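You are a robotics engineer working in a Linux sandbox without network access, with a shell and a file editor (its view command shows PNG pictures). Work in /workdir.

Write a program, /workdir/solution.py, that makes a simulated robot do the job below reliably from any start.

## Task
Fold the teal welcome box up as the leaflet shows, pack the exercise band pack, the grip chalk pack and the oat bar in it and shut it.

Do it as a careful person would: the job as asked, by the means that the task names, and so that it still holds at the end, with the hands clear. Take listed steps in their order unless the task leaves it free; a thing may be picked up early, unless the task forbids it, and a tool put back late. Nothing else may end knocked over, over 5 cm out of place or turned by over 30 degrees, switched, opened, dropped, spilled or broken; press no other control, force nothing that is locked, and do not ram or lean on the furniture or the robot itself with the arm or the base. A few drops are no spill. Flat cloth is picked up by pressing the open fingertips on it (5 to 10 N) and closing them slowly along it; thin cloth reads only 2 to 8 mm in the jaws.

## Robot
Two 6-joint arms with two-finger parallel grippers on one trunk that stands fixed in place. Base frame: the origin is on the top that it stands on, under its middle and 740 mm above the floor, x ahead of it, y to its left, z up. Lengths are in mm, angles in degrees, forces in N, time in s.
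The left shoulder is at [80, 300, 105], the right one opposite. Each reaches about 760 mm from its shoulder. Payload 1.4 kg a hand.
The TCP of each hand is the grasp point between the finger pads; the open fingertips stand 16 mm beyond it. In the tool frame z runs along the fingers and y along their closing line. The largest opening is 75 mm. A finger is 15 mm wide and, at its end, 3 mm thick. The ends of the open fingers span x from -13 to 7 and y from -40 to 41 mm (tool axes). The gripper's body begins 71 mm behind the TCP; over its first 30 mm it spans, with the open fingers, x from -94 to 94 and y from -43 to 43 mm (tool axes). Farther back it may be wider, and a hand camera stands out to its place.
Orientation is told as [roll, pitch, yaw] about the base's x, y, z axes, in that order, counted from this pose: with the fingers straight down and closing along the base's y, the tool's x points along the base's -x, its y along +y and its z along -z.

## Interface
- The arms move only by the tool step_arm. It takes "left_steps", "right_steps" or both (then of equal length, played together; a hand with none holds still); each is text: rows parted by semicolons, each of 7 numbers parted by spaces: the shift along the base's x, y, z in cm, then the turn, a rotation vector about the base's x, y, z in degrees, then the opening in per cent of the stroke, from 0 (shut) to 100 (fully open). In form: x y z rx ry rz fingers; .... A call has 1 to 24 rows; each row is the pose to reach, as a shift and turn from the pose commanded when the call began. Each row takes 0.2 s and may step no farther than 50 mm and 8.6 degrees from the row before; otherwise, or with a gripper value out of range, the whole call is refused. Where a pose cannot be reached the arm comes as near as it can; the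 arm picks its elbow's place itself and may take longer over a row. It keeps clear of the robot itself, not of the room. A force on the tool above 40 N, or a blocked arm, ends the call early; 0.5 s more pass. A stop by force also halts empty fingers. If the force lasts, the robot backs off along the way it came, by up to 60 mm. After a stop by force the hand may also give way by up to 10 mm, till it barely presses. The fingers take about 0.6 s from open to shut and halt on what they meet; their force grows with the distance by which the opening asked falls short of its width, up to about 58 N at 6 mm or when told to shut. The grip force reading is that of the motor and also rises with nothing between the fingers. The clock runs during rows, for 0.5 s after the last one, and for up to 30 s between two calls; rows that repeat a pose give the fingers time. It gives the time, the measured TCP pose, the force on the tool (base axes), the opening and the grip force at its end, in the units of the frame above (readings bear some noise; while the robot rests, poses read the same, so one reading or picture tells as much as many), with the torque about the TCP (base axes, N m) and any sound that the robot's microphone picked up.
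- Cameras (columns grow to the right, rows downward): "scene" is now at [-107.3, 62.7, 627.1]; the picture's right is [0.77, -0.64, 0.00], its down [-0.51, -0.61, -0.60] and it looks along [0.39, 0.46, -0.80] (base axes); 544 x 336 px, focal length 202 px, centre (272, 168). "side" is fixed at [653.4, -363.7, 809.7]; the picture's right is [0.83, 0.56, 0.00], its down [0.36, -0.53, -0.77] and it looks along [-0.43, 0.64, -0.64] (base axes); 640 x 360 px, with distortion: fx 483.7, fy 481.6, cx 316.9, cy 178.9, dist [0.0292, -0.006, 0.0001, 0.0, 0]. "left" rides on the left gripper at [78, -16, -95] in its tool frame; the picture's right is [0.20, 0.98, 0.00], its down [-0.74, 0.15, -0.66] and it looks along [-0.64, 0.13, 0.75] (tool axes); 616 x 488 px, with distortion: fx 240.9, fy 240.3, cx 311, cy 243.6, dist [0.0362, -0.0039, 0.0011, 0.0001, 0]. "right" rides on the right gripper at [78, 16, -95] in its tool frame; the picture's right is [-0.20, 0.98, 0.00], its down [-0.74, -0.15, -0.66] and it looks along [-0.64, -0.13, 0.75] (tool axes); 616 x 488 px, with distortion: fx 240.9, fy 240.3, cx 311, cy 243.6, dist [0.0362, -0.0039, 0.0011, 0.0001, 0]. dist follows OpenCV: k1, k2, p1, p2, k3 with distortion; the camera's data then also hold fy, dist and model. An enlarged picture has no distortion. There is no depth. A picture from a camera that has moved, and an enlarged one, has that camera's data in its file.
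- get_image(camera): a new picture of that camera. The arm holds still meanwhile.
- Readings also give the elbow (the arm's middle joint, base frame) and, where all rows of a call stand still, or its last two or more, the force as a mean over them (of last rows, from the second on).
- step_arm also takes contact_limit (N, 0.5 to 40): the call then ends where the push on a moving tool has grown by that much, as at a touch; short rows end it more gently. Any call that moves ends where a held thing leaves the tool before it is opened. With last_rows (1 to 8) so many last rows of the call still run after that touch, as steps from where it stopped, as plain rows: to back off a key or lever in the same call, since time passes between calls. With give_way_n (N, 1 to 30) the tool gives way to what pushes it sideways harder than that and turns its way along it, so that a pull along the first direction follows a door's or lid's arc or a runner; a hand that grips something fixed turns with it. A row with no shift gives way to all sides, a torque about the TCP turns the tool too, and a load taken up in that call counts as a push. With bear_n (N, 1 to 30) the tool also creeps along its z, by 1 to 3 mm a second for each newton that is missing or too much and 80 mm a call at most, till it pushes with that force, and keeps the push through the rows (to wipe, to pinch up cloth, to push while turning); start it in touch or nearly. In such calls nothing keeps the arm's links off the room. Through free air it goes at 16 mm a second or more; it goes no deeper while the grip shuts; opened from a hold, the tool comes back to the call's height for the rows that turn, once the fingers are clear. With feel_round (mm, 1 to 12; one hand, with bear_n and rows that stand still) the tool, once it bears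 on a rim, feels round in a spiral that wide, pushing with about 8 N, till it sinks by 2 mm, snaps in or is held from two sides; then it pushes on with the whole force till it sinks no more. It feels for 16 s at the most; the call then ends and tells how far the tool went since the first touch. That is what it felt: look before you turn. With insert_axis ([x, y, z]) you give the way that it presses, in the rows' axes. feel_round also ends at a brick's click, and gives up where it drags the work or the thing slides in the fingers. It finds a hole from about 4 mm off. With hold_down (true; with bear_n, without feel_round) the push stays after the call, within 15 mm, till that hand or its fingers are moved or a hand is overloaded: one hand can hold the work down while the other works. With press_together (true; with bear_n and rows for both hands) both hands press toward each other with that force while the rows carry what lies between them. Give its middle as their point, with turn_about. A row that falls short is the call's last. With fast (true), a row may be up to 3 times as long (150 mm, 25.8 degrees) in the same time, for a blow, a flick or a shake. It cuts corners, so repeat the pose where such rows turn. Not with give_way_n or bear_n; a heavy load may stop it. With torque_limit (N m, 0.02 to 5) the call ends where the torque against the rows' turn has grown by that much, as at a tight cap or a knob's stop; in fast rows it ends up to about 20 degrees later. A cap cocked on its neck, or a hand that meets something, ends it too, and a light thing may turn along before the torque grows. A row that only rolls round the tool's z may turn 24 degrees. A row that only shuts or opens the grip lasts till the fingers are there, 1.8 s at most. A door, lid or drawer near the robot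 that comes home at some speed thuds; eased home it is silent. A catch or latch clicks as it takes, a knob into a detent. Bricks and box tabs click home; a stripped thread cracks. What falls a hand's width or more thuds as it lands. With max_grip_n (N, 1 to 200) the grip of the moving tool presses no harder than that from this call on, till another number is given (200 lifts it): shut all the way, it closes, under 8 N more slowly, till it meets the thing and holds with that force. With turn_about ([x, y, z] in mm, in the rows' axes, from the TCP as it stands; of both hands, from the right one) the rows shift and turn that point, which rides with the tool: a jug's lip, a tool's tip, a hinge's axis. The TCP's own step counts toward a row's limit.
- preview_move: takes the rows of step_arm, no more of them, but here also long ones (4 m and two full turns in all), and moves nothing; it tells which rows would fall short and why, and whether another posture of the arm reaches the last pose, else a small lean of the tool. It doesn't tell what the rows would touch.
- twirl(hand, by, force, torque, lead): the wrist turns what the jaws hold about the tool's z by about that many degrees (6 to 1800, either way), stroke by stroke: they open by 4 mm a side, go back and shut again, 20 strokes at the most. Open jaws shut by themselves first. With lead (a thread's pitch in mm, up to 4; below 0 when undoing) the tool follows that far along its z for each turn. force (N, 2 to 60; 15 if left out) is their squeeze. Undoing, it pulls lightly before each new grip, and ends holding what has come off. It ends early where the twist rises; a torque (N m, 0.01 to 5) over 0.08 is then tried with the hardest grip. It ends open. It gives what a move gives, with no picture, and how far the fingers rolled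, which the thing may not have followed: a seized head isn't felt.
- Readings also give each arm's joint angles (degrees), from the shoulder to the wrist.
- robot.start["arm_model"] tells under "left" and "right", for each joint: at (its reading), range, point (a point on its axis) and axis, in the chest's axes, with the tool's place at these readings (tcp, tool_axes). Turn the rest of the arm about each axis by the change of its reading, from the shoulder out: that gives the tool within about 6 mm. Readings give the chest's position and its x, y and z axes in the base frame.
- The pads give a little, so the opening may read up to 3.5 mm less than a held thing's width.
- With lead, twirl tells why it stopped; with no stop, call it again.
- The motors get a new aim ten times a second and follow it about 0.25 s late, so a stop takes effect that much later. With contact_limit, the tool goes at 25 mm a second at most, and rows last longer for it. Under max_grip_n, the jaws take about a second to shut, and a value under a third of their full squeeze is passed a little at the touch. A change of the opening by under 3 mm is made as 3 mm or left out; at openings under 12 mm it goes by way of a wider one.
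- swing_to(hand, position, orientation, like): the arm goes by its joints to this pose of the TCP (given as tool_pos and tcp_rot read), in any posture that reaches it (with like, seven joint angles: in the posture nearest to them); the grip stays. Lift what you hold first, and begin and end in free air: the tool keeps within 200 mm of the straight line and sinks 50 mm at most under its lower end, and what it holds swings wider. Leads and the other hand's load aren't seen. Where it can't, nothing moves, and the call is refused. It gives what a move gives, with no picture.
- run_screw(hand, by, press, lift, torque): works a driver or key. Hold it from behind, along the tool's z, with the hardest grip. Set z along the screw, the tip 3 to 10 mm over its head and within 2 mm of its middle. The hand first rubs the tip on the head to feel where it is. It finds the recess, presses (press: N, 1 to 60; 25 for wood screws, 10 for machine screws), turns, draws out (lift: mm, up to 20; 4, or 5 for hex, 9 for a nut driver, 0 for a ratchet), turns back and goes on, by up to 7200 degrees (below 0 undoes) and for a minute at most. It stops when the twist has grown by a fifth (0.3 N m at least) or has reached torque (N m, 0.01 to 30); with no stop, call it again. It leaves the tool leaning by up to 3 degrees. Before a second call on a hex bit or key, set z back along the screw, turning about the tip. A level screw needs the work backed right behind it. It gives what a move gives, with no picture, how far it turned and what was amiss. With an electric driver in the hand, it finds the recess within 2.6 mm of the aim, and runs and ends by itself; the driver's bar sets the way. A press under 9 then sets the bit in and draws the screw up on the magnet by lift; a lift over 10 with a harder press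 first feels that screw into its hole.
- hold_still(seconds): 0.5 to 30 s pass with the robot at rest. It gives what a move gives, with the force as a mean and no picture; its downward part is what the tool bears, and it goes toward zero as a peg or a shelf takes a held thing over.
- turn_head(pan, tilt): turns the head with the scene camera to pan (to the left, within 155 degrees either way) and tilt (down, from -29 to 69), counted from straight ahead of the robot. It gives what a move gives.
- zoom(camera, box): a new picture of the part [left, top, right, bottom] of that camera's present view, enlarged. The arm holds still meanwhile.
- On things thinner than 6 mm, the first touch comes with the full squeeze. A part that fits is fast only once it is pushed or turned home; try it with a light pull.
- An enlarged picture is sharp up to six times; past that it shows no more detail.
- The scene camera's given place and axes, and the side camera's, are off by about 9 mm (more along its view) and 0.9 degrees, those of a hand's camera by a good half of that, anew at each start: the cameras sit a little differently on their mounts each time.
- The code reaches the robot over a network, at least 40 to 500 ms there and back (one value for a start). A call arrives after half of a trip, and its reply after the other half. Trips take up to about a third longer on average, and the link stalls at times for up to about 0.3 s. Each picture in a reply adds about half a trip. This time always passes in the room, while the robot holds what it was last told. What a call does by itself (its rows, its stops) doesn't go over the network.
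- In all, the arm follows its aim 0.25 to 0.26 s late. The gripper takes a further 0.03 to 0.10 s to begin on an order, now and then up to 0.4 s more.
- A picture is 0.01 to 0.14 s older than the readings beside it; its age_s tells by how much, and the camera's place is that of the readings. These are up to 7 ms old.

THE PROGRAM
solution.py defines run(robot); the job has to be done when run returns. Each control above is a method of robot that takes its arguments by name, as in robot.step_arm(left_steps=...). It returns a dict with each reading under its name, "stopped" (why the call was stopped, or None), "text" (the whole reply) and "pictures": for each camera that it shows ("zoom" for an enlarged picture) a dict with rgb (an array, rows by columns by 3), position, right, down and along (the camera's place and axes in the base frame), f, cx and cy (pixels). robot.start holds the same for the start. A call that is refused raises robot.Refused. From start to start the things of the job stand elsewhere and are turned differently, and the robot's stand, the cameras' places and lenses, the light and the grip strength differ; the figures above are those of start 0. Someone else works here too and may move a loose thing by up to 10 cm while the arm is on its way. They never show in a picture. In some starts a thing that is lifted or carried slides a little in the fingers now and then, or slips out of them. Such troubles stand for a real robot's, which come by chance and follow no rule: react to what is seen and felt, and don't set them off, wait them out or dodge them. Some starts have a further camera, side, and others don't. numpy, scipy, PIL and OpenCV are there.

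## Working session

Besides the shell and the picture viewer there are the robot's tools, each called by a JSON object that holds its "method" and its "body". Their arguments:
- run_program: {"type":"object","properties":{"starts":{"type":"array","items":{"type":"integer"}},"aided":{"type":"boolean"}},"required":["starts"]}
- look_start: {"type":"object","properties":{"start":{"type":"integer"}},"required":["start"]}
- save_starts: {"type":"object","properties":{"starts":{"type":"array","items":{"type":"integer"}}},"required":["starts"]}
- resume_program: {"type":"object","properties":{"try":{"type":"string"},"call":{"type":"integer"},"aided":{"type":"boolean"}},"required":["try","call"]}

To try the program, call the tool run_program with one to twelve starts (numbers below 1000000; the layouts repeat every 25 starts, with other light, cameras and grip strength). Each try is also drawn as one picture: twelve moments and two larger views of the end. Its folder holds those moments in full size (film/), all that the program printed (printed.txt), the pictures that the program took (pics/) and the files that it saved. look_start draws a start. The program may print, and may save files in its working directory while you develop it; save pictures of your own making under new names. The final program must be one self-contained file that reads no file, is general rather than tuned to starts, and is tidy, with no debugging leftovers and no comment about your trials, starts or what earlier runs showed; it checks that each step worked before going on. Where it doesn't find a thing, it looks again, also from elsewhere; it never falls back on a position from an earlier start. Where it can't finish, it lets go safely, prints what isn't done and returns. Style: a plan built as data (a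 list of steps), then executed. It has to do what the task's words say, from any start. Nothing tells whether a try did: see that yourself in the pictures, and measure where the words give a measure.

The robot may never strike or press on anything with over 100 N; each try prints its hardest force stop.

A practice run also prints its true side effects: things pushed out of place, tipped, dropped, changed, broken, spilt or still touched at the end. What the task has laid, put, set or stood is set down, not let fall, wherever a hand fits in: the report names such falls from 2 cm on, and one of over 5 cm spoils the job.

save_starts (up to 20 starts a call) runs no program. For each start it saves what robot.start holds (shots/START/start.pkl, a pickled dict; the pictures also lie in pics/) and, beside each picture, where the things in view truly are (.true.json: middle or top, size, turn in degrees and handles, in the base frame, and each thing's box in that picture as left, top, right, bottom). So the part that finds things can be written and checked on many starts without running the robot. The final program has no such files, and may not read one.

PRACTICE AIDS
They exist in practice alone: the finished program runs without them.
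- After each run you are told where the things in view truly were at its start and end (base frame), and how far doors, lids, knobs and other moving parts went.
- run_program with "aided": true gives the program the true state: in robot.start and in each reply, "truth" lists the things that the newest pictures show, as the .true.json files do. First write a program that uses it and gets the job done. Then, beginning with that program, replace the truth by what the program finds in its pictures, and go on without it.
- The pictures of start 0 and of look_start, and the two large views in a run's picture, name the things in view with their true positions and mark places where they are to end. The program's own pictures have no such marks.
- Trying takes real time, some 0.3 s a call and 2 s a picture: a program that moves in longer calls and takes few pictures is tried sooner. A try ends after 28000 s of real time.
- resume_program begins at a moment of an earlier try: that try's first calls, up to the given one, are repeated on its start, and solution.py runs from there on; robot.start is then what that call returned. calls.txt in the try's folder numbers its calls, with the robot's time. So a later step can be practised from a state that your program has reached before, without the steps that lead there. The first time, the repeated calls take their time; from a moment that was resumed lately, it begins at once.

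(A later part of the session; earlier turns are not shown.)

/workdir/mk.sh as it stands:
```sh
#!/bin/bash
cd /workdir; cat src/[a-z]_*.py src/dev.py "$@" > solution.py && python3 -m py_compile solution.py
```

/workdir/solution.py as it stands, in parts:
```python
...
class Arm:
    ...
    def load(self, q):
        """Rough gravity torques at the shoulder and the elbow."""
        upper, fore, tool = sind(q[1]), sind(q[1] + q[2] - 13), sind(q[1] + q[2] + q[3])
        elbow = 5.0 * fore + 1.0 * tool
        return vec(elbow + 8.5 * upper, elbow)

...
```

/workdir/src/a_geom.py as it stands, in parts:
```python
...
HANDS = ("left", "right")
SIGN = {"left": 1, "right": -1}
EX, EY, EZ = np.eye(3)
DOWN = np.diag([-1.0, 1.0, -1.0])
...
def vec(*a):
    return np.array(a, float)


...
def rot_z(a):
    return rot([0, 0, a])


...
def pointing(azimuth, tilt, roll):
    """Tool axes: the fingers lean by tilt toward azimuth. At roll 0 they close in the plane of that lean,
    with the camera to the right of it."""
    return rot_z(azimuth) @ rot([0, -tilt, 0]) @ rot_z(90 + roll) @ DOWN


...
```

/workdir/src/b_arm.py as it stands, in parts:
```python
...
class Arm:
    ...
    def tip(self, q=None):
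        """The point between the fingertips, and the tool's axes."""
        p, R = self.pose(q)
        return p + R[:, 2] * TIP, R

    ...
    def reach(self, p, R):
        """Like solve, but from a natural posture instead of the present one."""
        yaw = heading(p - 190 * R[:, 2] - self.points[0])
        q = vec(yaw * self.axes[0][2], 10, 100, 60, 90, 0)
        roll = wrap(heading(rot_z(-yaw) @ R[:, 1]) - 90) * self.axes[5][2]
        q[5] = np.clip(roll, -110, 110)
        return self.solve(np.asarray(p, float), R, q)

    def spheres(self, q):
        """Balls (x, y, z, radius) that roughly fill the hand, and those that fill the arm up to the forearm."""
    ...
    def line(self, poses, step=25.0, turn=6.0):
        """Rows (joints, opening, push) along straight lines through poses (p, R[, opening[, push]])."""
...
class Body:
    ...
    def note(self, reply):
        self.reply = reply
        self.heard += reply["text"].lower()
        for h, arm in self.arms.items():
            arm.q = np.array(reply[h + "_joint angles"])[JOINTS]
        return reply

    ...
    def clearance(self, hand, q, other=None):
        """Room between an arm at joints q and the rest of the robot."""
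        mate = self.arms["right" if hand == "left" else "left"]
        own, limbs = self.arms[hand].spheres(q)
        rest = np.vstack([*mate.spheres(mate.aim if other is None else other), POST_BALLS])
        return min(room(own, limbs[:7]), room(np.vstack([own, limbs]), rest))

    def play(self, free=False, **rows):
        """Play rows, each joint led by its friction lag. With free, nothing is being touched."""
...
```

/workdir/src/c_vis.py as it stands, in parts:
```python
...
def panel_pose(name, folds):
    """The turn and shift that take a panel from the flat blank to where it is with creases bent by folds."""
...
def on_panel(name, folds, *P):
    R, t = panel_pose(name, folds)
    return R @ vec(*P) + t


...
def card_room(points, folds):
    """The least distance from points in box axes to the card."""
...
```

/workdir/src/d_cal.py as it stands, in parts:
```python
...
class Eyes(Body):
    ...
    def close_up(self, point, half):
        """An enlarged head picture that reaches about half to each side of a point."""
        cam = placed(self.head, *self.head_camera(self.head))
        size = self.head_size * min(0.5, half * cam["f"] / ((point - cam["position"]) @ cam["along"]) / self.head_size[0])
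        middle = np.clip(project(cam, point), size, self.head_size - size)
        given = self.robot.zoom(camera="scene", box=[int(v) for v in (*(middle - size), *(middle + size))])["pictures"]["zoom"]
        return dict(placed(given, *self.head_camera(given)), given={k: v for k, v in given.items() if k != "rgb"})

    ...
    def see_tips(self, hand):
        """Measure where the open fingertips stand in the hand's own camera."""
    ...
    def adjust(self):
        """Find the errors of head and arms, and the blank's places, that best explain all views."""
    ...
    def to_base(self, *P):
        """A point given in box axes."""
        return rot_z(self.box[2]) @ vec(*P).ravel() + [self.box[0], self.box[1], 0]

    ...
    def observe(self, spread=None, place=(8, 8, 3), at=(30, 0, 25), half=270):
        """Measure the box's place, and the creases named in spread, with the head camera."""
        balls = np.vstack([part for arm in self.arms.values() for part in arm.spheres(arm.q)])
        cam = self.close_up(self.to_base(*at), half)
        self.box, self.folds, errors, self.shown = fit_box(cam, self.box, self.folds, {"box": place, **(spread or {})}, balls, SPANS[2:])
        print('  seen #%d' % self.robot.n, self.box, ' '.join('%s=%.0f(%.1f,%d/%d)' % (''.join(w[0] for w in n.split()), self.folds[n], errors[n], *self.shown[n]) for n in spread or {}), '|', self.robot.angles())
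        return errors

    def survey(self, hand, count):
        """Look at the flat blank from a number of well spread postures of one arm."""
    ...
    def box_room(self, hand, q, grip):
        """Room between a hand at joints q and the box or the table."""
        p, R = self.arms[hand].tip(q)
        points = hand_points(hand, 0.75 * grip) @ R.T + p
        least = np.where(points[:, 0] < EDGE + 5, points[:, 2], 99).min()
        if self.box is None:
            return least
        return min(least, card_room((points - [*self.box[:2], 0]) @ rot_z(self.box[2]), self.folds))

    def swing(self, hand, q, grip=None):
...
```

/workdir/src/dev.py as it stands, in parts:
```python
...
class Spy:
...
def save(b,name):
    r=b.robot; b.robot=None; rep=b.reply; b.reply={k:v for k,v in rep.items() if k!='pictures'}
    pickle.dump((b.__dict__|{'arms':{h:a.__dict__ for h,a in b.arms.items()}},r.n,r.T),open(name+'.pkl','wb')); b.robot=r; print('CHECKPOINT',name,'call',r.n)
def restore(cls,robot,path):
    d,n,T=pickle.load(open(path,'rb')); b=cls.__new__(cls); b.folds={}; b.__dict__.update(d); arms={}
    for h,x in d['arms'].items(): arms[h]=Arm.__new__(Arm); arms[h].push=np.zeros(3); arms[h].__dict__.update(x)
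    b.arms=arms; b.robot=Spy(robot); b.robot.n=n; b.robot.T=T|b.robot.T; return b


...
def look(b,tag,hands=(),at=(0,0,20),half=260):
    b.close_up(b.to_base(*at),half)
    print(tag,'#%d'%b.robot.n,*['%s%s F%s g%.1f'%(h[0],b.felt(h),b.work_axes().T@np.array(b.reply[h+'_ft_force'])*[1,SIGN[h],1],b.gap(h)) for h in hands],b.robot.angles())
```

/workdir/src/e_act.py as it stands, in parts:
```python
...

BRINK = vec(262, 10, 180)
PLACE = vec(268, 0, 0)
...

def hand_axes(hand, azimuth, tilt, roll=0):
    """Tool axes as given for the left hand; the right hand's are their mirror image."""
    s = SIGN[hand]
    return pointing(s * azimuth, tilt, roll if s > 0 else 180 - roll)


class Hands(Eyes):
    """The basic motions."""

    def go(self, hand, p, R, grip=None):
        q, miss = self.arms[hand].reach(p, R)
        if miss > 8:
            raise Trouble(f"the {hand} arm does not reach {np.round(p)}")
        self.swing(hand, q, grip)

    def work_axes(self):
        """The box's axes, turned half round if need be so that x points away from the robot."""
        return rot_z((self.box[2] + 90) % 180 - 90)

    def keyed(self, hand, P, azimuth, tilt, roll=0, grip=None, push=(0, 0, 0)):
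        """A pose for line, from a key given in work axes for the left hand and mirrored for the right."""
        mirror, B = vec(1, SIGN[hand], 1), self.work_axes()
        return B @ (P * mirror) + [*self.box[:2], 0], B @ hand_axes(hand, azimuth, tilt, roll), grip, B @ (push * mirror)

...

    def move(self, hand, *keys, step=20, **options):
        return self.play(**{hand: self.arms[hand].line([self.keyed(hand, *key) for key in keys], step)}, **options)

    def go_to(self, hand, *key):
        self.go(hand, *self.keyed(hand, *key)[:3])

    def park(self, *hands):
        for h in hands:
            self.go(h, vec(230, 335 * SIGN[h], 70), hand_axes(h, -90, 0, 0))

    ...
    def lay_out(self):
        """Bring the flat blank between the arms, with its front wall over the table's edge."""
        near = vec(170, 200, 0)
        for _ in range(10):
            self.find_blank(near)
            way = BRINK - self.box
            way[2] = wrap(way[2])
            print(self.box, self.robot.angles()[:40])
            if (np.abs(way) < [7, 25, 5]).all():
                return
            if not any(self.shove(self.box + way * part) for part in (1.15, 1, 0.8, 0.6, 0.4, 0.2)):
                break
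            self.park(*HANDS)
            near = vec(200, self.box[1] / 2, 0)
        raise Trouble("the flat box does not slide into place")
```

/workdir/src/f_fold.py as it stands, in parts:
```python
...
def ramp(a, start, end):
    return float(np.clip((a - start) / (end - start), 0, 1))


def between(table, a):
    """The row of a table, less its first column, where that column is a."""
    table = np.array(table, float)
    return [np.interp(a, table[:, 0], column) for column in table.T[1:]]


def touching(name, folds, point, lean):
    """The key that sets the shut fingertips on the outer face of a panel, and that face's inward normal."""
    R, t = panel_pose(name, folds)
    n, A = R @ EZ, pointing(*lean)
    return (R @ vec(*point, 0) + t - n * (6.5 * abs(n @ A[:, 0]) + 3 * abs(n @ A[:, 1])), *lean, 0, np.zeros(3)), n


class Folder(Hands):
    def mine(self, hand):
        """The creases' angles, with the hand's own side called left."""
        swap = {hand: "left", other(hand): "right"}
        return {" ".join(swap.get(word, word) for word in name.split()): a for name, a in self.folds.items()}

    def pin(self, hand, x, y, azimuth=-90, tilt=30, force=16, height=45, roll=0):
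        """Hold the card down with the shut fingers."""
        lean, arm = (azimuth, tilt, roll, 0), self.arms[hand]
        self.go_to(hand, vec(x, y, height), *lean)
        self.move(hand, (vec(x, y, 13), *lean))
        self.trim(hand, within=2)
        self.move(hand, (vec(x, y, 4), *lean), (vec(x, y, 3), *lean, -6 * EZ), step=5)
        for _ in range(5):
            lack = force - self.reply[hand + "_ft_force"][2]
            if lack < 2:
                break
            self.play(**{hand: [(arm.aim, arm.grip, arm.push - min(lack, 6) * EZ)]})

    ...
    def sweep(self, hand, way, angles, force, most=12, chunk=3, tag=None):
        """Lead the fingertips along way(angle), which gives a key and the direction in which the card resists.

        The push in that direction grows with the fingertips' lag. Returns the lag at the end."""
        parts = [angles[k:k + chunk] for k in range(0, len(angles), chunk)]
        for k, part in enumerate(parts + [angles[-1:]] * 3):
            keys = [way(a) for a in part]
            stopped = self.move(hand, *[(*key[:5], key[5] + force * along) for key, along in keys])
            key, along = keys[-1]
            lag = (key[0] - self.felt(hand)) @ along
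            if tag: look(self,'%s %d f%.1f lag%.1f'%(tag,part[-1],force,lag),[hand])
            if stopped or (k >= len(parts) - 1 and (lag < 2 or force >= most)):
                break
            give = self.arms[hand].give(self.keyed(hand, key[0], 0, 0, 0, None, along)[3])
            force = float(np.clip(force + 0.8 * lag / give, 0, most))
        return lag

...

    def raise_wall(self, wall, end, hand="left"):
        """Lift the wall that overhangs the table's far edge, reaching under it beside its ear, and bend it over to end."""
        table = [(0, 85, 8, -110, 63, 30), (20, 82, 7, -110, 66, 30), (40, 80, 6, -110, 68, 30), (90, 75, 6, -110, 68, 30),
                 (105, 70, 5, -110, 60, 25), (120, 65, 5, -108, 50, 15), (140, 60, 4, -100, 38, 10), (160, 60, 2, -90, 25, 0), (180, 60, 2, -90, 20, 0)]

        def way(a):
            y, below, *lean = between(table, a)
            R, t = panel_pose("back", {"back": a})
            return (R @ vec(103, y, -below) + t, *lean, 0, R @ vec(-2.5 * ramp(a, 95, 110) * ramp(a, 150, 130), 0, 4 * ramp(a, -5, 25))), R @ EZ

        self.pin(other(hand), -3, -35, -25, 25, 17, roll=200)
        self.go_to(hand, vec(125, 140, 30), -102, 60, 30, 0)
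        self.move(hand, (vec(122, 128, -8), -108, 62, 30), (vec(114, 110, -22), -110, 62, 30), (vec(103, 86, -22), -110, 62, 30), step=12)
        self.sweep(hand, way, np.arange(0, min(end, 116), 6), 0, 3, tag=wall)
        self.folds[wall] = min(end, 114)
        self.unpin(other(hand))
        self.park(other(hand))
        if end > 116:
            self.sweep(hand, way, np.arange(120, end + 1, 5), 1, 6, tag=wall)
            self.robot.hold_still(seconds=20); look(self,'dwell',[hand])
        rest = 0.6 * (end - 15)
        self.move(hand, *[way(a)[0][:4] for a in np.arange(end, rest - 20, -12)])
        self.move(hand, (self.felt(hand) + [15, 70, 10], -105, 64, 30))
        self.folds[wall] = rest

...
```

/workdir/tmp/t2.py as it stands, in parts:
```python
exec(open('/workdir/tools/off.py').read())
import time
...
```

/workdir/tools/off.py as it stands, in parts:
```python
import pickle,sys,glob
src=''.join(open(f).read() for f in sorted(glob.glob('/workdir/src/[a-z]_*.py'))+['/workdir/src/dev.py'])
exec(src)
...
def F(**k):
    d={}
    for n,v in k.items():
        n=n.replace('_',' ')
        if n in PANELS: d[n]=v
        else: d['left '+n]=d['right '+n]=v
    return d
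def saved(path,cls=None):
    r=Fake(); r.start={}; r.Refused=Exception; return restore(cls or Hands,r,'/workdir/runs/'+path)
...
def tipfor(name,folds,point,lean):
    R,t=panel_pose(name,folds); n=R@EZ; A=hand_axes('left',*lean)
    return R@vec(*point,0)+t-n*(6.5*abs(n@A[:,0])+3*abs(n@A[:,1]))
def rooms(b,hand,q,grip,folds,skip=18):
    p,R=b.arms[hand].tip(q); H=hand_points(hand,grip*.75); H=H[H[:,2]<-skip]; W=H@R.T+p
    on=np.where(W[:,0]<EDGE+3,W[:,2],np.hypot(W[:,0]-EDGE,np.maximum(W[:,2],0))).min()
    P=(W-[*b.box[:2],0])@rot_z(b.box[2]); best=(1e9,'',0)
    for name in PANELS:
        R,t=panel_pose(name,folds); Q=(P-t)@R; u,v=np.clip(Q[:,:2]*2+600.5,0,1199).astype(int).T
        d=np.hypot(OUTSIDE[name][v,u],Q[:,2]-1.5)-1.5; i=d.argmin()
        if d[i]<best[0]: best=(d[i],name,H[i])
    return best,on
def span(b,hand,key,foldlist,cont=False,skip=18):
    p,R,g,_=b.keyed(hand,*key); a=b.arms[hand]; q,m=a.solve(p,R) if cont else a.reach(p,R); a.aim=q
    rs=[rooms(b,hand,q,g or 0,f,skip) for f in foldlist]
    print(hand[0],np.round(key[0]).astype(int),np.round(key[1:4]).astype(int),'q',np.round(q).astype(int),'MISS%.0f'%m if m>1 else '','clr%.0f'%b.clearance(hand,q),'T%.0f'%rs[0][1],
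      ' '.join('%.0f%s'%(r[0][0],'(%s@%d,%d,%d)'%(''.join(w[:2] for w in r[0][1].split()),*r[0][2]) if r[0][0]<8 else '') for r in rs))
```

{"method": "resume_program", "body": {"try": "031_start0", "call": 101, "aided": true}}

```text
start 0: the program ran to its end; ended at 225 s after 30 calls; force stops 0; side effects: welcome is still touched; picture: runs/037_start0/film.png
truly, at the start (base frame, mm): teal welcome box middle [217.0, 220.0, 2.0], turned 87.0 degrees; exercise band pack middle [54.0, 572.0, 17.0], turned 91.0 degrees; teal welcome box inside top [213.0, 220.0, 3.0], turned 87.0 degrees; grip chalk pack middle [143.0, 567.0, 17.0], turned 87.0 degrees; oat bar middle [228.0, 563.0, 16.0], turned 84.0 degrees; teal welcome box right front ear middle [304.0, 323.0, 2.0], turned to -0.0 degrees (shut 90.0, open 0.0); teal welcome box front wall middle [299.0, 215.0, 2.0], turned to 0.0 degrees (shut 90.0, open 0.0); teal welcome box right outer wall middle [223.0, 337.0, 2.0], turned to -0.0 degrees (shut 90.0, open 0.0); teal welcome box right wall top middle [225.0, 369.0, 2.0], turned to 0.0 degrees (shut 90.0, open 0.0); teal welcome box right inner wall middle [227.0, 401.0, 2.0], turned to 0.0 degrees (shut 90.0, open 0.0); teal welcome box left front ear middle [292.0, 106.0, 2.0], turned to -0.0 degrees (shut 90.0, open 0.0); teal welcome box right back ear middle [141.0, 333.0, 2.0], turned to 0.0 degrees (shut 90.0, open 0.0); teal welcome box left outer wall middle [210.0, 102.0, 2.0], turned to -0.0 degrees (shut 90.0, open 0.0); teal welcome box back wall middle [133.0, 225.0, 2.0], turned to -0.0 degrees (shut 90.0, open 0.0); teal welcome box left wall top middle [208.0, 70.0, 2.0], turned to 0.0 degrees (shut 90.0, open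 0.0); teal welcome box left inner wall middle [206.0, 38.0, 2.0], turned to 0.0 degrees (shut 90.0, open 0.0)
truly, at the end (base frame, mm): teal welcome box middle [254.0, 19.0, 2.0], turned 95.0 degrees; exercise band pack middle [54.0, 572.0, 17.0], turned 91.0 degrees; teal welcome box inside top [250.0, 18.0, 3.0], turned 95.0 degrees; grip chalk pack middle [143.0, 567.0, 17.0], turned 87.0 degrees; oat bar middle [228.0, 563.0, 16.0], turned 84.0 degrees; teal welcome box back wall middle [171.0, 12.0, 2.0], turned to 0.0 degrees (shut 90.0, open 0.0); teal welcome box front wall middle [315.0, 23.0, 29.0], turned to 75.5 degrees (shut 90.0, open 0.0); teal welcome box right front ear middle [307.0, 132.0, 28.0], turned to -1.2 degrees (shut 90.0, open 0.0); teal welcome box left back ear middle [181.0, -96.0, 2.0], turned to 0.3 degrees (shut 90.0, open 0.0); teal welcome box left outer wall middle [263.0, -98.0, 2.0], turned to 0.3 degrees (shut 90.0, open 0.0); teal welcome box lid middle [90.0, 6.0, 2.0], turned to -0.0 degrees (shut 90.0, open 0.0); teal welcome box left front ear middle [324.0, -85.0, 28.0], turned to -1.2 degrees (shut 90.0, open 0.0); teal welcome box right back ear middle [164.0, 120.0, 2.0], turned to 0.2 degrees (shut 90.0, open 0.0); teal welcome box left wall top middle [266.0, -131.0, 2.0], turned to -0.1 degrees (shut 90.0, open 0.0); teal welcome box right outer wall middle [245.0, 136.0, 2.0], turned to 0.2 degrees (shut 90.0, open 0.0); teal welcome box left lid wing middle [97.0, -92.0, 2.0], turned to 0.0 degrees (shut 90.0, open 0.0)
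truly, parts that move: teal welcome box right front ear turns from 90 (shut) to 0 (open) degrees: -0 at the start, -3 to 0.2 on the way, -1.2 at the end; teal welcome box front wall turns from 90 (shut) to 0 (open) degrees: 0 at the start, 0 to 135.7 on the way, 75.5 at the end; teal welcome box right outer wall turns from 90 (shut) to 0 (open) degrees: -0 at the start, -0 to 0.3 on the way, 0.2 at the end; teal welcome box right wall top turns from 90 (shut) to 0 (open) degrees: 0 at the start, -0.1 to 0 on the way, -0.1 at the end; teal welcome box right inner wall turns from 90 (shut) to 0 (open) degrees: 0 at the start, 0 to 0.1 on the way, 0.1 at the end; teal welcome box left front ear turns from 90 (shut) to 0 (open) degrees: -0 at the start, -3 to -0 on the way, -1.2 at the end; teal welcome box right back ear turns from 90 (shut) to 0 (open) degrees: 0 at the start, 0 to 0.2 on the way, 0.2 at the end; teal welcome box left outer wall turns from 90 (shut) to 0 (open) degrees: -0 at the start, -0 to 0.5 on the way, 0.3 at the end
  seen #102 [ 258.8   11.6 -179.8] f=44(1.9,36/38) | box 259,14,2 y-180 t0 fw?=45
over 62 f2.0 lag-3.2 #112 l[84.8 35.9 39.8] F[ 6.3 -1.8 -0.9] g0.0 box 259,14,2 y-180 t0 fw=65
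over 80 f1.6 lag3.6 #114 l[75.3 35.3 43.6] F[ 5.1 -1.3 -0.5] g0.0 box 259,14,2 y-180 t0 fw=75
over 98 f2.0 lag6.2 #116 l[61.1 35.6 46.4] F[ 5.8 -0.7  0.2] g0.0 box 259,14,2 y-180 t0 fw=90
over 116 f2.7 lag7.9 #118 l[50.6 35.4 44.5] F[ 6.9 -1.1  1.1] g0.0 box 259,14,2 y-180 t0 fw=102
over 134 f3.7 lag-0.7 #120 l[28.7 37.5 36.6] F[ 5.3 -1.3  2.2] g0.0 box 259,14,2 y-180 t0 fw=134
over 152 f3.6 lag10.7 #122 l[32.  32.1 31.5] F[ 6.2 -0.5  4.5] g0.0 box 259,14,2 y-180 t0 fw=135 lfe=-2 rfe=-2
over 170 f6.0 lag10.5 #124 l[45.7 28.3 17.3] F[6.2 0.5 6.6] g0.0 box 259,14,2 y-180 t0 fw=136 lfe=-3 rfe=-3
over 182 f9.0 lag-1.4 #126 l[60.4 28.8  3.1] F[ 7.6 -0.6  5.7] g0.0 box 259,14,2 y-180 t0 fw=105
rest #129 l[90.5 36.2 40.2] F[-2.8  1.3 -0.6] g0.0 box 254,18,2 y-175 t0 fw=76
later #131 box 254,19,2 y-175 t0 fw=76
```

```bash
cd /workdir && cat > exp/e13.py <<'E'
def run(robot):
    b=restore(Folder,robot,'/workdir/runs/031_start0/front.pkl'); L=b.arms['left']; A=b.arms['right']
    b.observe({'front':10})
    b.pin('right',-35,5,-75,30,17,roll=180)
    lean=(-90,20,0)
    def way(a):
        R,t=panel_pose('back',{'back':a}); E=R@vec(111.5,35,0)+t
        if a<=100: return (E+[7,0,-10],*lean,0,np.zeros(3)), R@EZ
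        k,n=touching('back',{'back':a},(102,35),lean); return k,n
    k=way(45)[0]
    b.go_to('left',k[0]+[12,0,40],*lean,0); b.move('left',(k[0]+[8,0,0],*lean))
    def ang(): b.close_up(b.to_base(0,0,20),260); return round(b.robot.T['front wall']['now'],1)
    for dwell,force in ((0,4),(30,4),(120,4),(0,8),(0,12),(0,17)):
        b.sweep('left',way,np.arange(70,137,6),3,4,chunk=6)
        k,n=way(135)
        for f in np.arange(4,force+.1,4.3 if force>12 else 4): b.move('left',(*k[:5],f*n))
        a0=ang()
        for _ in range(dwell//30): b.robot.hold_still(seconds=30)
        look(b,'held',['left']); a1=ang()
        b.move('left',*[way(a)[0] for a in (135,120,100,80,55)]); print(dwell,force,'max',a0,a1,'rest',ang())
    b.robot.hold_still(seconds=30); print(ang())
E
./mk.sh exp/e13.py
```

```text
(no output)
```

{"method": "resume_program", "body": {"try": "031_start0", "call": 101, "aided": true}}

```text
start 0: the program ran to its end; ended at 403 s after 72 calls; force stops 0; side effects: welcome is still touched; picture: runs/038_start0/film.png
truly, at the start (base frame, mm): teal welcome box middle [217.0, 220.0, 2.0], turned 87.0 degrees; exercise band pack middle [54.0, 572.0, 17.0], turned 91.0 degrees; teal welcome box inside top [213.0, 220.0, 3.0], turned 87.0 degrees; grip chalk pack middle [143.0, 567.0, 17.0], turned 87.0 degrees; oat bar middle [228.0, 563.0, 16.0], turned 84.0 degrees; teal welcome box right front ear middle [304.0, 323.0, 2.0], turned to -0.0 degrees (shut 90.0, open 0.0); teal welcome box front wall middle [299.0, 215.0, 2.0], turned to 0.0 degrees (shut 90.0, open 0.0); teal welcome box right outer wall middle [223.0, 337.0, 2.0], turned to -0.0 degrees (shut 90.0, open 0.0); teal welcome box right wall top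 middle [225.0, 369.0, 2.0], turned to 0.0 degrees (shut 90.0, open 0.0); teal welcome box right inner wall middle [227.0, 401.0, 2.0], turned to 0.0 degrees (shut 90.0, open 0.0); teal welcome box left front ear middle [292.0, 106.0, 2.0], turned to -0.0 degrees (shut 90.0, open 0.0); teal welcome box right back ear middle [141.0, 333.0, 2.0], turned to 0.0 degrees (shut 90.0, open 0.0); teal welcome box left outer wall middle [210.0, 102.0, 2.0], turned to -0.0 degrees (shut 90.0, open 0.0); teal welcome box back wall middle [133.0, 225.0, 2.0], turned to -0.0 degrees (shut 90.0, open 0.0); teal welcome box left wall top middle [208.0, 70.0, 2.0], turned to 0.0 degrees (shut 90.0, open 0.0); teal welcome box left inner wall middle [206.0, 38.0, 2.0], turned to 0.0 degrees (shut 90.0, open 0.0)
truly, at the end (base frame, mm): teal welcome box middle [260.0, 15.0, 2.0], turned 91.0 degrees; exercise band pack middle [54.0, 572.0, 17.0], turned 91.0 degrees; teal welcome box inside top [256.0, 15.0, 3.0], turned 91.0 degrees; grip chalk pack middle [143.0, 567.0, 17.0], turned 87.0 degrees; oat bar middle [228.0, 563.0, 16.0], turned 84.0 degrees; teal welcome box back wall middle [177.0, 14.0, 2.0], turned to 0.0 degrees (shut 90.0, open 0.0); teal welcome box front wall middle [317.0, 16.0, 30.0], turned to 83.2 degrees (shut 90.0, open 0.0); teal welcome box right front ear middle [317.0, 125.0, 29.0], turned to -3.2 degrees (shut 90.0, open 0.0); teal welcome box left back ear middle [180.0, -95.0, 2.0], turned to 0.3 degrees (shut 90.0, open 0.0); teal welcome box left outer wall middle [262.0, -102.0, 2.0], turned to 0.1 degrees (shut 90.0, open 0.0); teal welcome box lid middle [96.0, 13.0, 2.0], turned to -0.1 degrees (shut 90.0, open 0.0); teal welcome box left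 front ear middle [320.0, -92.0, 29.0], turned to -3.2 degrees (shut 90.0, open 0.0); teal welcome box right outer wall middle [258.0, 133.0, 2.0], turned to 0.0 degrees (shut 90.0, open 0.0); teal welcome box right back ear middle [177.0, 123.0, 2.0], turned to 0.1 degrees (shut 90.0, open 0.0); teal welcome box left lid wing middle [97.0, -86.0, 2.0], turned to 0.0 degrees (shut 90.0, open 0.0); teal welcome box right wall top middle [257.0, 165.0, 2.0], turned to -0.1 degrees (shut 90.0, open 0.0)
truly, parts that move: teal welcome box right front ear turns from 90 (shut) to 0 (open) degrees: -0 at the start, -16.1 to 0.2 on the way, -3.2 at the end; teal welcome box front wall turns from 90 (shut) to 0 (open) degrees: 0 at the start, 0 to 142.6 on the way, 83.2 at the end; teal welcome box right outer wall turns from 90 (shut) to 0 (open) degrees: -0 at the start, -0 to -0 on the way, 0 at the end; teal welcome box right wall top turns from 90 (shut) to 0 (open) degrees: 0 at the start, -0.1 to 0 on the way, -0.1 at the end; teal welcome box right inner wall turns from 90 (shut) to 0 (open) degrees: 0 at the start, 0 to 0.1 on the way, 0.1 at the end; teal welcome box left front ear turns from 90 (shut) to 0 (open) degrees: -0 at the start, -16.1 to -0 on the way, -3.2 at the end; teal welcome box right back ear turns from 90 (shut) to 0 (open) degrees: 0 at the start, 0 to 0.2 on the way, 0.1 at the end; teal welcome box left outer wall turns from 90 (shut) to 0 (open) degrees: -0 at the start, -0 to 0.5 on the way, 0.1 at the end
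  seen #102 [ 258.7   11.6 -179.8] f=44(1.9,36/38) | box 259,14,2 y-180 t0 fw?=45
held #115 l[28.1 37.4 36.5] F[3.  0.4 0.5] g0.0 box 260,14,2 y-180 t0 fw=134
0 4 max 134.4 134.5 rest 72.0
held #124 l[27.4 36.3 37.3] F[2.  0.6 1. ] g0.0 box 260,14,2 y-179 t0 fw=135
30 4 max 134.6 134.6 rest 80.0
held #137 l[27.5 37.3 37.2] F[2.2 0.5 0.8] g0.0 box 260,15,2 y-179 t0 fw=135
120 4 max 134.7 134.9 rest 80.3
held #146 l[23.5 41.2 37.6] F[4.  2.  3.4] g0.0 box 260,15,2 y-179 t0 fw=137 lfe=-4 rfe=-4
0 8 max 136.7 137.3 rest 80.9
held #157 l[22.6 42.2 36.1] F[5.6 0.7 2. ] g0.0 box 260,15,2 y-179 t0 fw=138 lfe=-7 rfe=-7
0 12 max 138.3 138.5 rest 81.6
held #168 l[19.3 42.  33.5] F[ 9.2 -0.   4.9] g0.0 box 260,15,2 y-179 t0 fw=143 lfe=-15 rfe=-15
0 17 max 142.0 142.6 rest 83.2
83.2
```

```bash
cd /workdir
python3 - <<'E'
import json,glob
for n in range(25):
    t=json.load(open(glob.glob(f'/workdir/shots/{n}/pics/*scene.true.json')[0]))
    t=t if isinstance(t,list) else t.get('things',t)
    b=[x for x in t if x['name']=='teal welcome box'][0]
    print(n,b['centre'][:2],round(b['yaw']+90),end=' | ')
E
cat exp/e11.py; grep -n "def scoop" -A32 runs/023_start0/solution.py
```

```text
0 [217.0, 220.0] 177 | 1 [198.0, 163.0] 194 | 2 [234.0, 227.0] 165 | 3 [229.0, 235.0] 191 | 4 [201.0, 206.0] 184 | 5 [226.0, 240.0] 195 | 6 [237.0, 194.0] 170 | 7 [203.0, 163.0] 180 | 8 [196.0, 227.0] 164 | 9 [243.0, 197.0] 170 | 10 [178.0, 208.0] 180 | 11 [215.0, 183.0] 158 | 12 [199.0, 216.0] 193 | 13 [232.0, 243.0] 180 | 14 [237.0, 230.0] 186 | 15 [207.0, 192.0] 196 | 16 [215.0, 245.0] 174 | 17 [196.0, 83.0] 206 | 18 [224.0, 242.0] 166 | 19 [210.0, 212.0] 206 | 20 [200.0, 211.0] 168 | 21 [233.0, 217.0] 164 | 22 [249.0, 231.0] 167 | 23 [213.0, 221.0] 174 | 24 [213.0, 224.0] 197 | def run(robot):
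    b=restore(Folder,robot,'/workdir/runs/026_start0/cal.pkl'); L=b.arms['left']; A=b.arms['right']
    b.raise_front('left'); b.park(*HANDS); b.observe({'front':15}); save(b,'front')
    for _ in range(3):
        b.carry(PLACE); b.observe({'front':5},(15,15,5))
        if abs(wrap(b.box[2]))<3: break
    b.box[2]=wrap(b.box[2]); save(b,'turned')
    b.raise_back('left')
818:    def scoop(self, hand, edge, inward, lean):
819-        """Set the fingertips on the table before a cut edge and press them against it. Returns where they are."""
820-        start = edge - 11 * inward
821-        self.go_to(hand, start + 30 * EZ, *lean)
822-        self.move(hand, (start + 10 * EZ, *lean))
823-        self.trim(hand)
824-        self.move(hand, (start + 3 * EZ, *lean), (start, *lean, -2 * EZ), step=5)
825-        z = self.felt(hand)[2] * EZ
826-        self.move(hand, (edge - inward + z, *lean, 4 * inward - 2 * EZ), step=2.5)
827-        return self.felt(hand)
828-
829-    def raise_front(self, hand):
830-        lean = (0, 5, 180, 0)
831-        at = self.scoop(hand, vec(-111.5, 45, 0), EX, lean)
832-        look(self,'edge',[hand])
833-        keys = []
834-        for a in range(4, 141, 4):
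835-            R = panel_pose("front", {"front": a})[0]
836-            tip = on_panel("front", {"front": a}, -111, 45, 0) + [-2.5, 0, at[2]]
837-            keys.append((tip, *lean, R @ vec(4.5, 0, crease_torque(170, a) / 57)))
838-        for k in (0,6,12,18,24,30):
839-            self.move(hand, *keys[k:k+6]); look(self,'a%d'%(k*4+24),[hand])
840-        self.robot.hold_still(seconds=20); look(self,'held',[hand])
841-        self.move(hand, (keys[-1][0] + [-15, 0, 12], *lean), (vec(-55, 45, 70), *lean), (vec(-90, 60, 75), *lean))
842-
843-    def raise_back(self, hand):
844-        def key(a, r, azimuth, tilt, roll):
845-            R = panel_pose("back", {"back": a})[0]
846-            return on_panel("back", {"back": a}, 54 + r, 68, -3), azimuth, tilt, roll, 0, R @ vec(0, 0, crease_torque(170, a) / r)
847-
848-        self.go_to(hand, vec(180, 160, 40), -85, 80, 35, 0)
849-        self.move(hand, (vec(180, 150, -24), -85, 85, 40), (vec(180, 70, -24), -85, 85, 40)); look(self,'under',[hand])
850-        way = np.array([(0, 124, -85, 85, 40), (25, 115, -88, 85, 30), (45, 105, -92, 80, 20), (65, 90, -100, 72, 10), (85, 60, -112, 62, 0),
```

```bash
cd /workdir && python3 - <<'E'
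s=open('src/e_act.py').read()
a=s.index('    def work_axes'); b=s.index('    def move(')
s=s[:a]+'''    def keyed(self, P, azimuth, tilt, roll=0, grip=None, push=(0, 0, 0)):
        """A pose for line, from a key in box axes. While side is -1, keys stand for their mirror image."""
        mirror, B = vec(1, self.side, 1), rot_z(self.box[2])
        return self.to_base(P * mirror), B @ hand_axes(self.side, azimuth, tilt, roll), grip, B @ (push * mirror)

    def felt(self, hand):
        """Where the fingertips are, in the axes of keyed."""
        return rot_z(-self.box[2]) @ (self.arms[hand].tip()[0] - [*self.box[:2], 0]) * [1, self.side, 1]

'''+s[b:]
s=s.replace('self.keyed(hand, *key)','self.keyed(*key)')
s=s.replace('''def hand_axes(hand, azimuth, tilt, roll=0):
    """Tool axes as given for the left hand; the right hand's are their mirror image."""
    s = SIGN[hand]
    return pointing(s * azimuth, tilt, roll if s > 0 else 180 - roll)''','''def hand_axes(side, azimuth, tilt, roll=0):
    """Tool axes as given, or for side -1 their mirror image."""
    return pointing(side * azimuth, tilt, roll if side > 0 else 180 - roll)''')
s=s.replace('hand_axes(h, ','hand_axes(SIGN[h], ').replace('''    """The basic motions."""
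''','''    """The basic motions."""

    side = 1
''').replace('BRINK = vec(262, 10, 180)','BRINK = vec(298, 60, -90)').replace('with its front wall over','with one side over')
open('src/e_act.py','w').write(s)
s=open('src/dev.py').read()
s=s.replace("b.work_axes().T@np.array(b.reply[h+'_ft_force'])*[1,SIGN[h],1]","rot_z(-b.box[2])@np.array(b.reply[h+'_ft_force'])*[1,b.side,1]")
open('src/dev.py','w').write(s)
s=open('tools/off.py').read()
s=s.replace('b.keyed(hand,*key)','b.keyed(*key)').replace("hand_axes('left',*lean)","pointing(*lean)").replace("rs=[rooms(b,hand,q,g or 0,f,skip) for f in foldlist]","rs=[rooms(b,hand,q,g or 0,f,skip) for f in foldlist]")
open('tools/off.py','w').write(s)
E
cat > tmp/t1.py <<'E'
exec(open('tools/off.py').read())
b=saved('026_start0/cal.pkl',Folder); b.box=BRINK.copy()
span(b,'left',(vec(-20,15,3),0,50,0,0),[F(back=a) for a in (0,90,120,135,142)]+[F(back=120,lid=20,tuck=5)])
span(b,'right',(vec(285,62,-20),180,60,180,0),[F()])
for a,t in ((0,60),(20,60),(45,60),(70,58),(90,50),(110,40),(120,35)):
    f=F(back=a,lid=min(a,12)); span(b,'right',(on_panel('tuck',f,256,62,-8),180,t,180,0),[f],True)
print('stroke 2')
for a,t in ((60,60),(80,55),(100,50),(120,42),(135,35)):
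    f=F(back=a); span(b,'right',(tipfor('back',f,(100,15),(180,t,180)),180,t,180,0),[f],True)
print('front')
FL=[F(back=80,front=a) for a in (0,60,100,135)]
b.arms['left'].aim=b.arms['left'].reach(*b.keyed(vec(-104,68,-8),0,60,0)[:2])[0]
for key in ((vec(5,15,3),90,25,0),(vec(5,15,3),110,25,-20),(vec(5,15,3),180,0,180),(vec(5,15,3),180,10,180),(vec(5,15,3),120,25,90),(vec(5,15,3),120,25,-90),(vec(5,15,3),100,25,180)):
    span(b,'right',(*key,0),FL)
for a,t in ((0,60),(20,60),(45,60),(70,58),(90,52),(110,48),(135,42)):
    f=F(back=80,front=a); span(b,'left',(on_panel('front',f,-103,68,-6),0,t,0,0),[f],True)
E
python3 tmp/t1.py
```

```text
l [-20  15   3] [ 0 50  0] q [ 15  19 126  21  43  22]  clr116 T12 9 9 9 9 2(lewi@-93,-45,-79) 9
r [285  62 -20] [180  60 180] q [-12  39 108  53  34 -26]  clr122 T18 30
r [256  62  -8] [180  60 180] q [ -8  34 111  46  32 -17]  clr117 T18 6(tu@7,0,-22)
r [236  62  90] [180  60 180] q [ -4  21 105  60  32 -11]  clr91 T92 9
r [181  62 158] [180  60 180] q [  5  12 100  58  31   7]  clr103 T160 16
r [103  62 197] [180  58 180] q [18 10 94 47 37 31]  clr141 T202 22
r [ 33  62 202] [180  50 180] q [30 16 81 49 49 42]  clr144 T212 25
r [-34  62 183] [180  40 180] q [40 30 60 58 61 48]  clr80 T197 27
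r [-64  62 165] [180  35 180] q [44 40 46 64 66 50]  clr46 T180 28
stroke 2
r [81 15 39] [180  60 180] q [ 24  14 132  -4  38  42]  clr97 T40 3(lewi@-93,45,-79)
r [66 15 46] [180  55 180] q [ 28  12 127   3  44  43]  clr86 T54 13
r [49 15 47] [180  50 180] q [ 32  13 122   9  50  44]  clr72 T57 17
r [33 15 43] [180  42 180] q [ 37  16 114  18  58  45]  clr55 T55 20
r [23 15 35] [180  35 180] q [ 40  19 107  26  65  45]  clr42 T50 21
front
r [ 5 15  3] [90 25  0] q [ 68  36  83  47 114 -24]  clr81 T20 -1(li@70,20,-137) -1(li@70,20,-137) -1(fr@-51,0,-44) -1(fr@-30,12,-36)
r [ 5 15  3] [110  25 -20] q [ 66  29  94  35 108 -27]  clr97 T19 -1(li@50,16,-138) -1(li@50,16,-138) -1(li@50,16,-138) -1(li@50,16,-138)
r [ 5 15  3] [180   0 180] q [52 45 65 66 91 51]  clr89 T25 16 16 16 4(fr@-51,16,-44)
r [ 5 15  3] [180  10 180] q [49 36 80 52 84 49]  clr95 T24 2(li@7,-45,-79) 2(li@7,-45,-79) 2(li@7,-45,-79) 2(li@7,-45,-79)
r [ 5 15  3] [120  25  90] q [  74   24  108   33  115 -116] MISS61 clr111 T10 -1(ribaea@-93,45,-87) -1(ribaea@-93,45,-87) -1(ribaea@-93,45,-87) -1(rifrea@-81,-33,-79)
r [ 5 15  3] [120  25 -90] q [ 59  25  98  31 102  26]  clr100 T20 -1(riwi@84,3,-143) -1(riwi@84,3,-143) -1(riwi@84,3,-143) -1(riwi@84,3,-143)
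r [ 5 15  3] [100  25 180] q [ 55  15 116  23 103 116] MISS42 clr107 T20 -1(li@-30,-27,-78) -1(li@-30,-27,-78) -1(li@-30,-27,-78) -1(li@-30,-27,-78)
l [-103   68   -6] [ 0 60  0] q [ -3  36 108  44  31  -7]  clr106 T24 10
l [-103   68   11] [ 0 60  0] q [ -3  34 108  47  31  -7]  clr103 T27 11
l [-94  68  31] [ 0 60  0] q [ -2  31 107  49  31  -4]  clr94 T40 15
l [-78  68  45] [ 0 58  0] q [  1  27 107  47  33   2]  clr78 T54 19
l [-62  68  50] [ 0 52  0] q [  6  24 107  45  39   9]  clr56 T64 22
l [-44  68  50] [ 0 48  0] q [  9  23 106  44  43  14]  clr37 T65 25
l [-25  68  41] [ 0 42  0] q [ 14  24 104  43  50  19]  clr15 T59 28
```

```bash
cd /workdir && python3 - <<'E'
s=open('src/d_cal.py').read()
s=s.replace('''        return min(least, card_room((points - [*self.box[:2], 0]) @ rot_z(self.box[2]), self.folds))
''','''        own, limbs = self.arms[hand].spheres(q)
        return min(least, *(card_room((P - [*self.box[:2], 0]) @ rot_z(self.box[2]), self.folds) - radius
                            for P, radius in ((points, 0), (np.vstack([own[-2:], limbs[-4:]])[:, :3], 36))))
''')
open('src/d_cal.py','w').write(s)
s=open('tools/off.py').read()
s=s.replace("    return best,on\n","""    own,limbs=b.arms[hand].spheres(q); d=card_room((np.vstack([own[-2:],limbs[-4:]])[:,:3]-[*b.box[:2],0])@rot_z(b.box[2]),folds)-36
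    if d<best[0]: best=(d,'ARM',(0,0,0))
    return best,on
""")
open('tools/off.py','w').write(s)
s=open('src/f_fold.py').read()
a=s.index('    def mine'); b=s.index('    def pin')
s=s[:a]+s[b:]
s=s.replace("self.keyed(hand, key[0], 0, 0, 0, None, along)","self.keyed(key[0], 0, 0, 0, None, along)")
s=s.replace('def pin(self, hand, x, y, azimuth=-90, tilt=30, force=16, height=45, roll=0)','def pin(self, hand, x, y, azimuth, tilt, roll, force, height=45)')
a=s.index('    def raise_wall')
s=s[:a]+'''    def dwell(self, seconds):
        """A crease that is held bent for a while springs back less."""
        self.note(self.robot.hold_still(seconds=seconds))

    def lift_lid(self):
        """Lift the overhanging tuck, so that the back wall rises with the lid."""
        def way(a):
            folds, lean = {"back": a, "lid": min(a, 10)}, between([(0, 180, 60, 180), (70, 180, 58, 180), (120, 180, 40, 180)], a)
            R, t = panel_pose("tuck", folds)
            return (R @ vec(255, 62, 5 * ramp(a, 20, 60) - 8) + t, *lean, 0, np.zeros(3)), R @ EZ

        self.go_to("right", vec(292, 62, 25), 180, 60, 180, 0)
        self.move("right", (vec(288, 62, -24), 180, 60, 180), (vec(255, 62, -22), 180, 60, 180))
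        self.sweep("right", way, np.arange(0, 121, 6), 1, 3, tag='lid')
        self.dwell(3)
        self.move("right", *[way(a)[0] for a in range(110, 39, -10)], (vec(230, 40, 90), 180, 60, 180))
        self.folds["back"] = 65

    def bend_back(self):
        """Bend the back wall over as far as it goes, so that it stays nearly upright."""
        def way(a):
            return touching("back", {"back": a}, (101, 15), between([(50, 180, 62, 180), (80, 180, 57, 180), (135, 180, 38, 180)], a))

        self.go_to("right", vec(150, 15, 35), 180, 62, 180, 0)
        self.move("right", (vec(100, 15, 35), 180, 62, 180))
        self.sweep("right", way, np.arange(57, 136, 6), 3, 8, tag='back')
        self.dwell(25)
        look(self, 'held', HANDS)
        self.move("right", *[way(a)[0] for a in range(125, 54, -10)], (vec(150, 15, 45), 180, 62, 180))
        self.folds["back"] = 80

    def bend_front(self):
        """Lift the overhanging end of the front wall and bend the wall over as far as it goes."""
        def way(a):
            R, t = panel_pose("front", {"front": a})
            lean = between([(0, 0, 60, 0), (70, 0, 58, 0), (135, 0, 46, 0)], a)
            return (R @ vec(-102, 64, 4 * ramp(a, 10, 50) - 7) + t, *lean, 0, np.zeros(3)), R @ EZ

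        self.go_to("left", vec(-138, 64, 25), 0, 60, 0, 0)
        self.move("left", (vec(-132, 64, -20), 0, 60, 0), (vec(-102, 64, -18), 0, 60, 0))
        self.sweep("left", way, np.arange(3, 136, 6), 3, 8, tag='front')
        self.dwell(25)
        look(self, 'held', HANDS)
        self.move("left", *[way(a)[0] for a in range(125, 54, -10)], (vec(-130, 64, 50), 0, 60, 0))
        self.folds["front"] = 80
'''
open('src/f_fold.py','w').write(s)
E
cat > tmp/t1.py <<'E'
exec(open('tools/off.py').read())
b=saved('026_start0/cal.pkl',Folder); b.box=BRINK.copy()
b.arms['left'].aim=b.arms['left'].reach(*b.keyed(vec(-25,64,41),0,46,0)[:2])[0]
FL=[F(back=80,front=a,lid=l) for a,l in ((0,0),(135,0),(135,10))]
for key in ((vec(10,20,3),180,0,180),(vec(10,20,3),180,4,180),(vec(10,20,3),90,10,270),(vec(10,20,3),-90,10,90),(vec(10,20,45),180,0,180)):
    span(b,'right',(*key,0),FL)
E
python3 tmp/t1.py
cat > exp/e15.py <<'E'
def run(robot):
    b=Folder(Spy(robot)); L=b.arms['left']; A=b.arms['right']
    b.play(free=True,left=L.line([(vec(240,420,110),rot_z(30)@DOWN)]),right=A.line([(vec(250,-330,85),rot_z(60)@DOWN)]))
    b.lay_out()
    for h in HANDS:
        b.play(**{h:b.arms[h].line([(*b.arms[h].tip(),100)]*3)}); print(b.see_tips(h))
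    for h in HANDS:
        b.survey(h,7); b.park(h)
    b.lay_out()
    print(b.box,b.head_err,L.err,A.err,len(b.views),sep='\n'); f=b.adjust(); print(f.cost,len(f.fun))
    save(b,'cal')
E
./mk.sh exp/e15.py
```

```text
r [10 20  3] [180   0 180] q [51 44 65 66 91 50]  clr-6 T25 -1(AR@0,0,0) -1(AR@0,0,0) -0(AR@0,0,0)
r [10 20  3] [180   4 180] q [50 41 71 60 88 49]  clr1 T25 -5(AR@0,0,0) -5(AR@0,0,0) -6(AR@0,0,0)
r [10 20  3] [ 90  10 270] q [54 37 76 56 99 53]  clr-5 T23 -4(AR@0,0,0) -4(AR@0,0,0) -4(AR@0,0,0)
r [10 20  3] [-90  10  90] q [48 54 51 78 83 47]  clr-10 T22 -4(AR@0,0,0) -4(AR@0,0,0) -5(AR@0,0,0)
r [10 20 45] [180   0 180] q [51 44 57 75 91 50]  clr4 T67 -2(AR@0,0,0) -2(AR@0,0,0) -1(AR@0,0,0)
```

{"method": "run_program", "body": {"starts": [0], "aided": true}}

```text
start 0: the program ran to its end; ended at 126 s after 81 calls; force stops 0; side effects: none; picture: runs/039_start0/film.png
truly, at the start (base frame, mm): teal welcome box middle [217.0, 220.0, 2.0], turned 87.0 degrees; exercise band pack middle [54.0, 572.0, 17.0], turned 91.0 degrees; teal welcome box inside top [213.0, 220.0, 3.0], turned 87.0 degrees; grip chalk pack middle [143.0, 567.0, 17.0], turned 87.0 degrees; oat bar middle [228.0, 563.0, 16.0], turned 84.0 degrees; teal welcome box right front ear middle [304.0, 323.0, 2.0], turned to -0.0 degrees (shut 90.0, open 0.0); teal welcome box front wall middle [299.0, 215.0, 2.0], turned to 0.0 degrees (shut 90.0, open 0.0); teal welcome box right outer wall middle [223.0, 337.0, 2.0], turned to -0.0 degrees (shut 90.0, open 0.0); teal welcome box right wall top middle [225.0, 369.0, 2.0], turned to 0.0 degrees (shut 90.0, open 0.0); teal welcome box right inner wall middle [227.0, 401.0, 2.0], turned to 0.0 degrees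 (shut 90.0, open 0.0); teal welcome box left front ear middle [292.0, 106.0, 2.0], turned to -0.0 degrees (shut 90.0, open 0.0); teal welcome box right back ear middle [141.0, 333.0, 2.0], turned to 0.0 degrees (shut 90.0, open 0.0); teal welcome box left outer wall middle [210.0, 102.0, 2.0], turned to -0.0 degrees (shut 90.0, open 0.0); teal welcome box back wall middle [133.0, 225.0, 2.0], turned to -0.0 degrees (shut 90.0, open 0.0); teal welcome box left wall top middle [208.0, 70.0, 2.0], turned to 0.0 degrees (shut 90.0, open 0.0); teal welcome box left inner wall middle [206.0, 38.0, 2.0], turned to 0.0 degrees (shut 90.0, open 0.0)
truly, at the end (base frame, mm): teal welcome box middle [307.0, 61.0, 2.0], turned 178.0 degrees; exercise band pack middle [54.0, 572.0, 17.0], turned 91.0 degrees; teal welcome box inside top [307.0, 57.0, 3.0], turned 178.0 degrees; grip chalk pack middle [143.0, 567.0, 17.0], turned 87.0 degrees; oat bar middle [228.0, 563.0, 16.0], turned 84.0 degrees; teal welcome box tuck flap middle [296.0, -181.0, 2.0], turned to -0.0 degrees (shut 90.0, open 0.0); teal welcome box right front ear middle [202.0, 148.0, 2.0], turned to 0.1 degrees (shut 90.0, open 0.0); teal welcome box front wall middle [310.0, 144.0, 2.0], turned to 0.0 degrees (shut 90.0, open 0.0); teal welcome box right lid wing middle [202.0, -99.0, 2.0], turned to 0.1 degrees (shut 90.0, open 0.0); teal welcome box lid middle [300.0, -103.0, 2.0], turned to 0.0 degrees (shut 90.0, open 0.0); welcome box board middle [148.0, 567.0, 4.0], turned 87.0 degrees; teal welcome box right outer wall middle [189.0, 66.0, 2.0], turned to 0.0 degrees (shut 90.0, open 0.0); teal welcome box left front ear middle [419.0, 138.0, 2.0], turned to 0.2 degrees (shut 90.0, open 0.0);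 teal welcome box left lid wing middle [398.0, -108.0, 2.0], turned to 0.0 degrees (shut 90.0, open 0.0); teal welcome box right wall top middle [157.0, 68.0, 2.0], turned to 0.0 degrees (shut 90.0, open 0.0); teal welcome box right inner wall middle [125.0, 69.0, 2.0], turned to 0.0 degrees (shut 90.0, open 0.0)
truly, parts that move: teal welcome box right front ear turns from 90 (shut) to 0 (open) degrees: -0 at the start, -0 to 0.1 on the way, 0.1 at the end; teal welcome box front wall turns from 90 (shut) to 0 (open) degrees: 0 at the start, 0 to 0 on the way, 0 at the end; teal welcome box right outer wall turns from 90 (shut) to 0 (open) degrees: -0 at the start, -0 to -0 on the way, 0 at the end; teal welcome box right wall top turns from 90 (shut) to 0 (open) degrees: 0 at the start, 0 to 0 on the way, 0 at the end; teal welcome box right inner wall turns from 90 (shut) to 0 (open) degrees: 0 at the start, 0 to 0 on the way, 0 at the end; teal welcome box left front ear turns from 90 (shut) to 0 (open) degrees: -0 at the start, -0 to 0.2 on the way, 0.2 at the end; teal welcome box right back ear turns from 90 (shut) to 0 (open) degrees: 0 at the start, 0 to 0.1 on the way, 0.1 at the end; teal welcome box left outer wall turns from 90 (shut) to 0 (open) degrees: -0 at the start, -0.2 to 0.1 on the way, -0.2 at the end
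[214.6 210.6 176.4] box 217,220,2 y177 t0 
[ 227.5  145.5 -146.9] box 229,147,2 y-147 t0 
[ 263.4   82.3 -111.1] box 270,81,2 y-111 t0 
[295.7  61.9 -92.4] box 307,61,2 y-92 t0 
True
True
[302.7  56.6 -92.9] box 307,61,2 y-92 t0 
[302.7  56.6 -92.9]
[ 1.7 -8.1 -1.5 -1.   0.3 -0. ]
[ -3.7  -5.9   2.2  -0.2  -0.1  -0.6   0.9   1.4  -1.   -2.   -0.5   0.3 -12.4   3.7   0.2  -0.1  -0.8  -0.1  -0.6  -0.2   0.4   0.6  -0.    0.1   0.    0.1]
[ 3.5  4.7  2.   0.9 -0.1  0.4 -0.8  0.8  1.5  2.5 -1.8  0.   8.4 -2.8 -1.5 -0.  -1.1 -0.1  0.1 -0.2 -0.5  0.2  0.1  0.2  0.   0. ]
19
167.82481599222749 180
CHECKPOINT cal call 81
```

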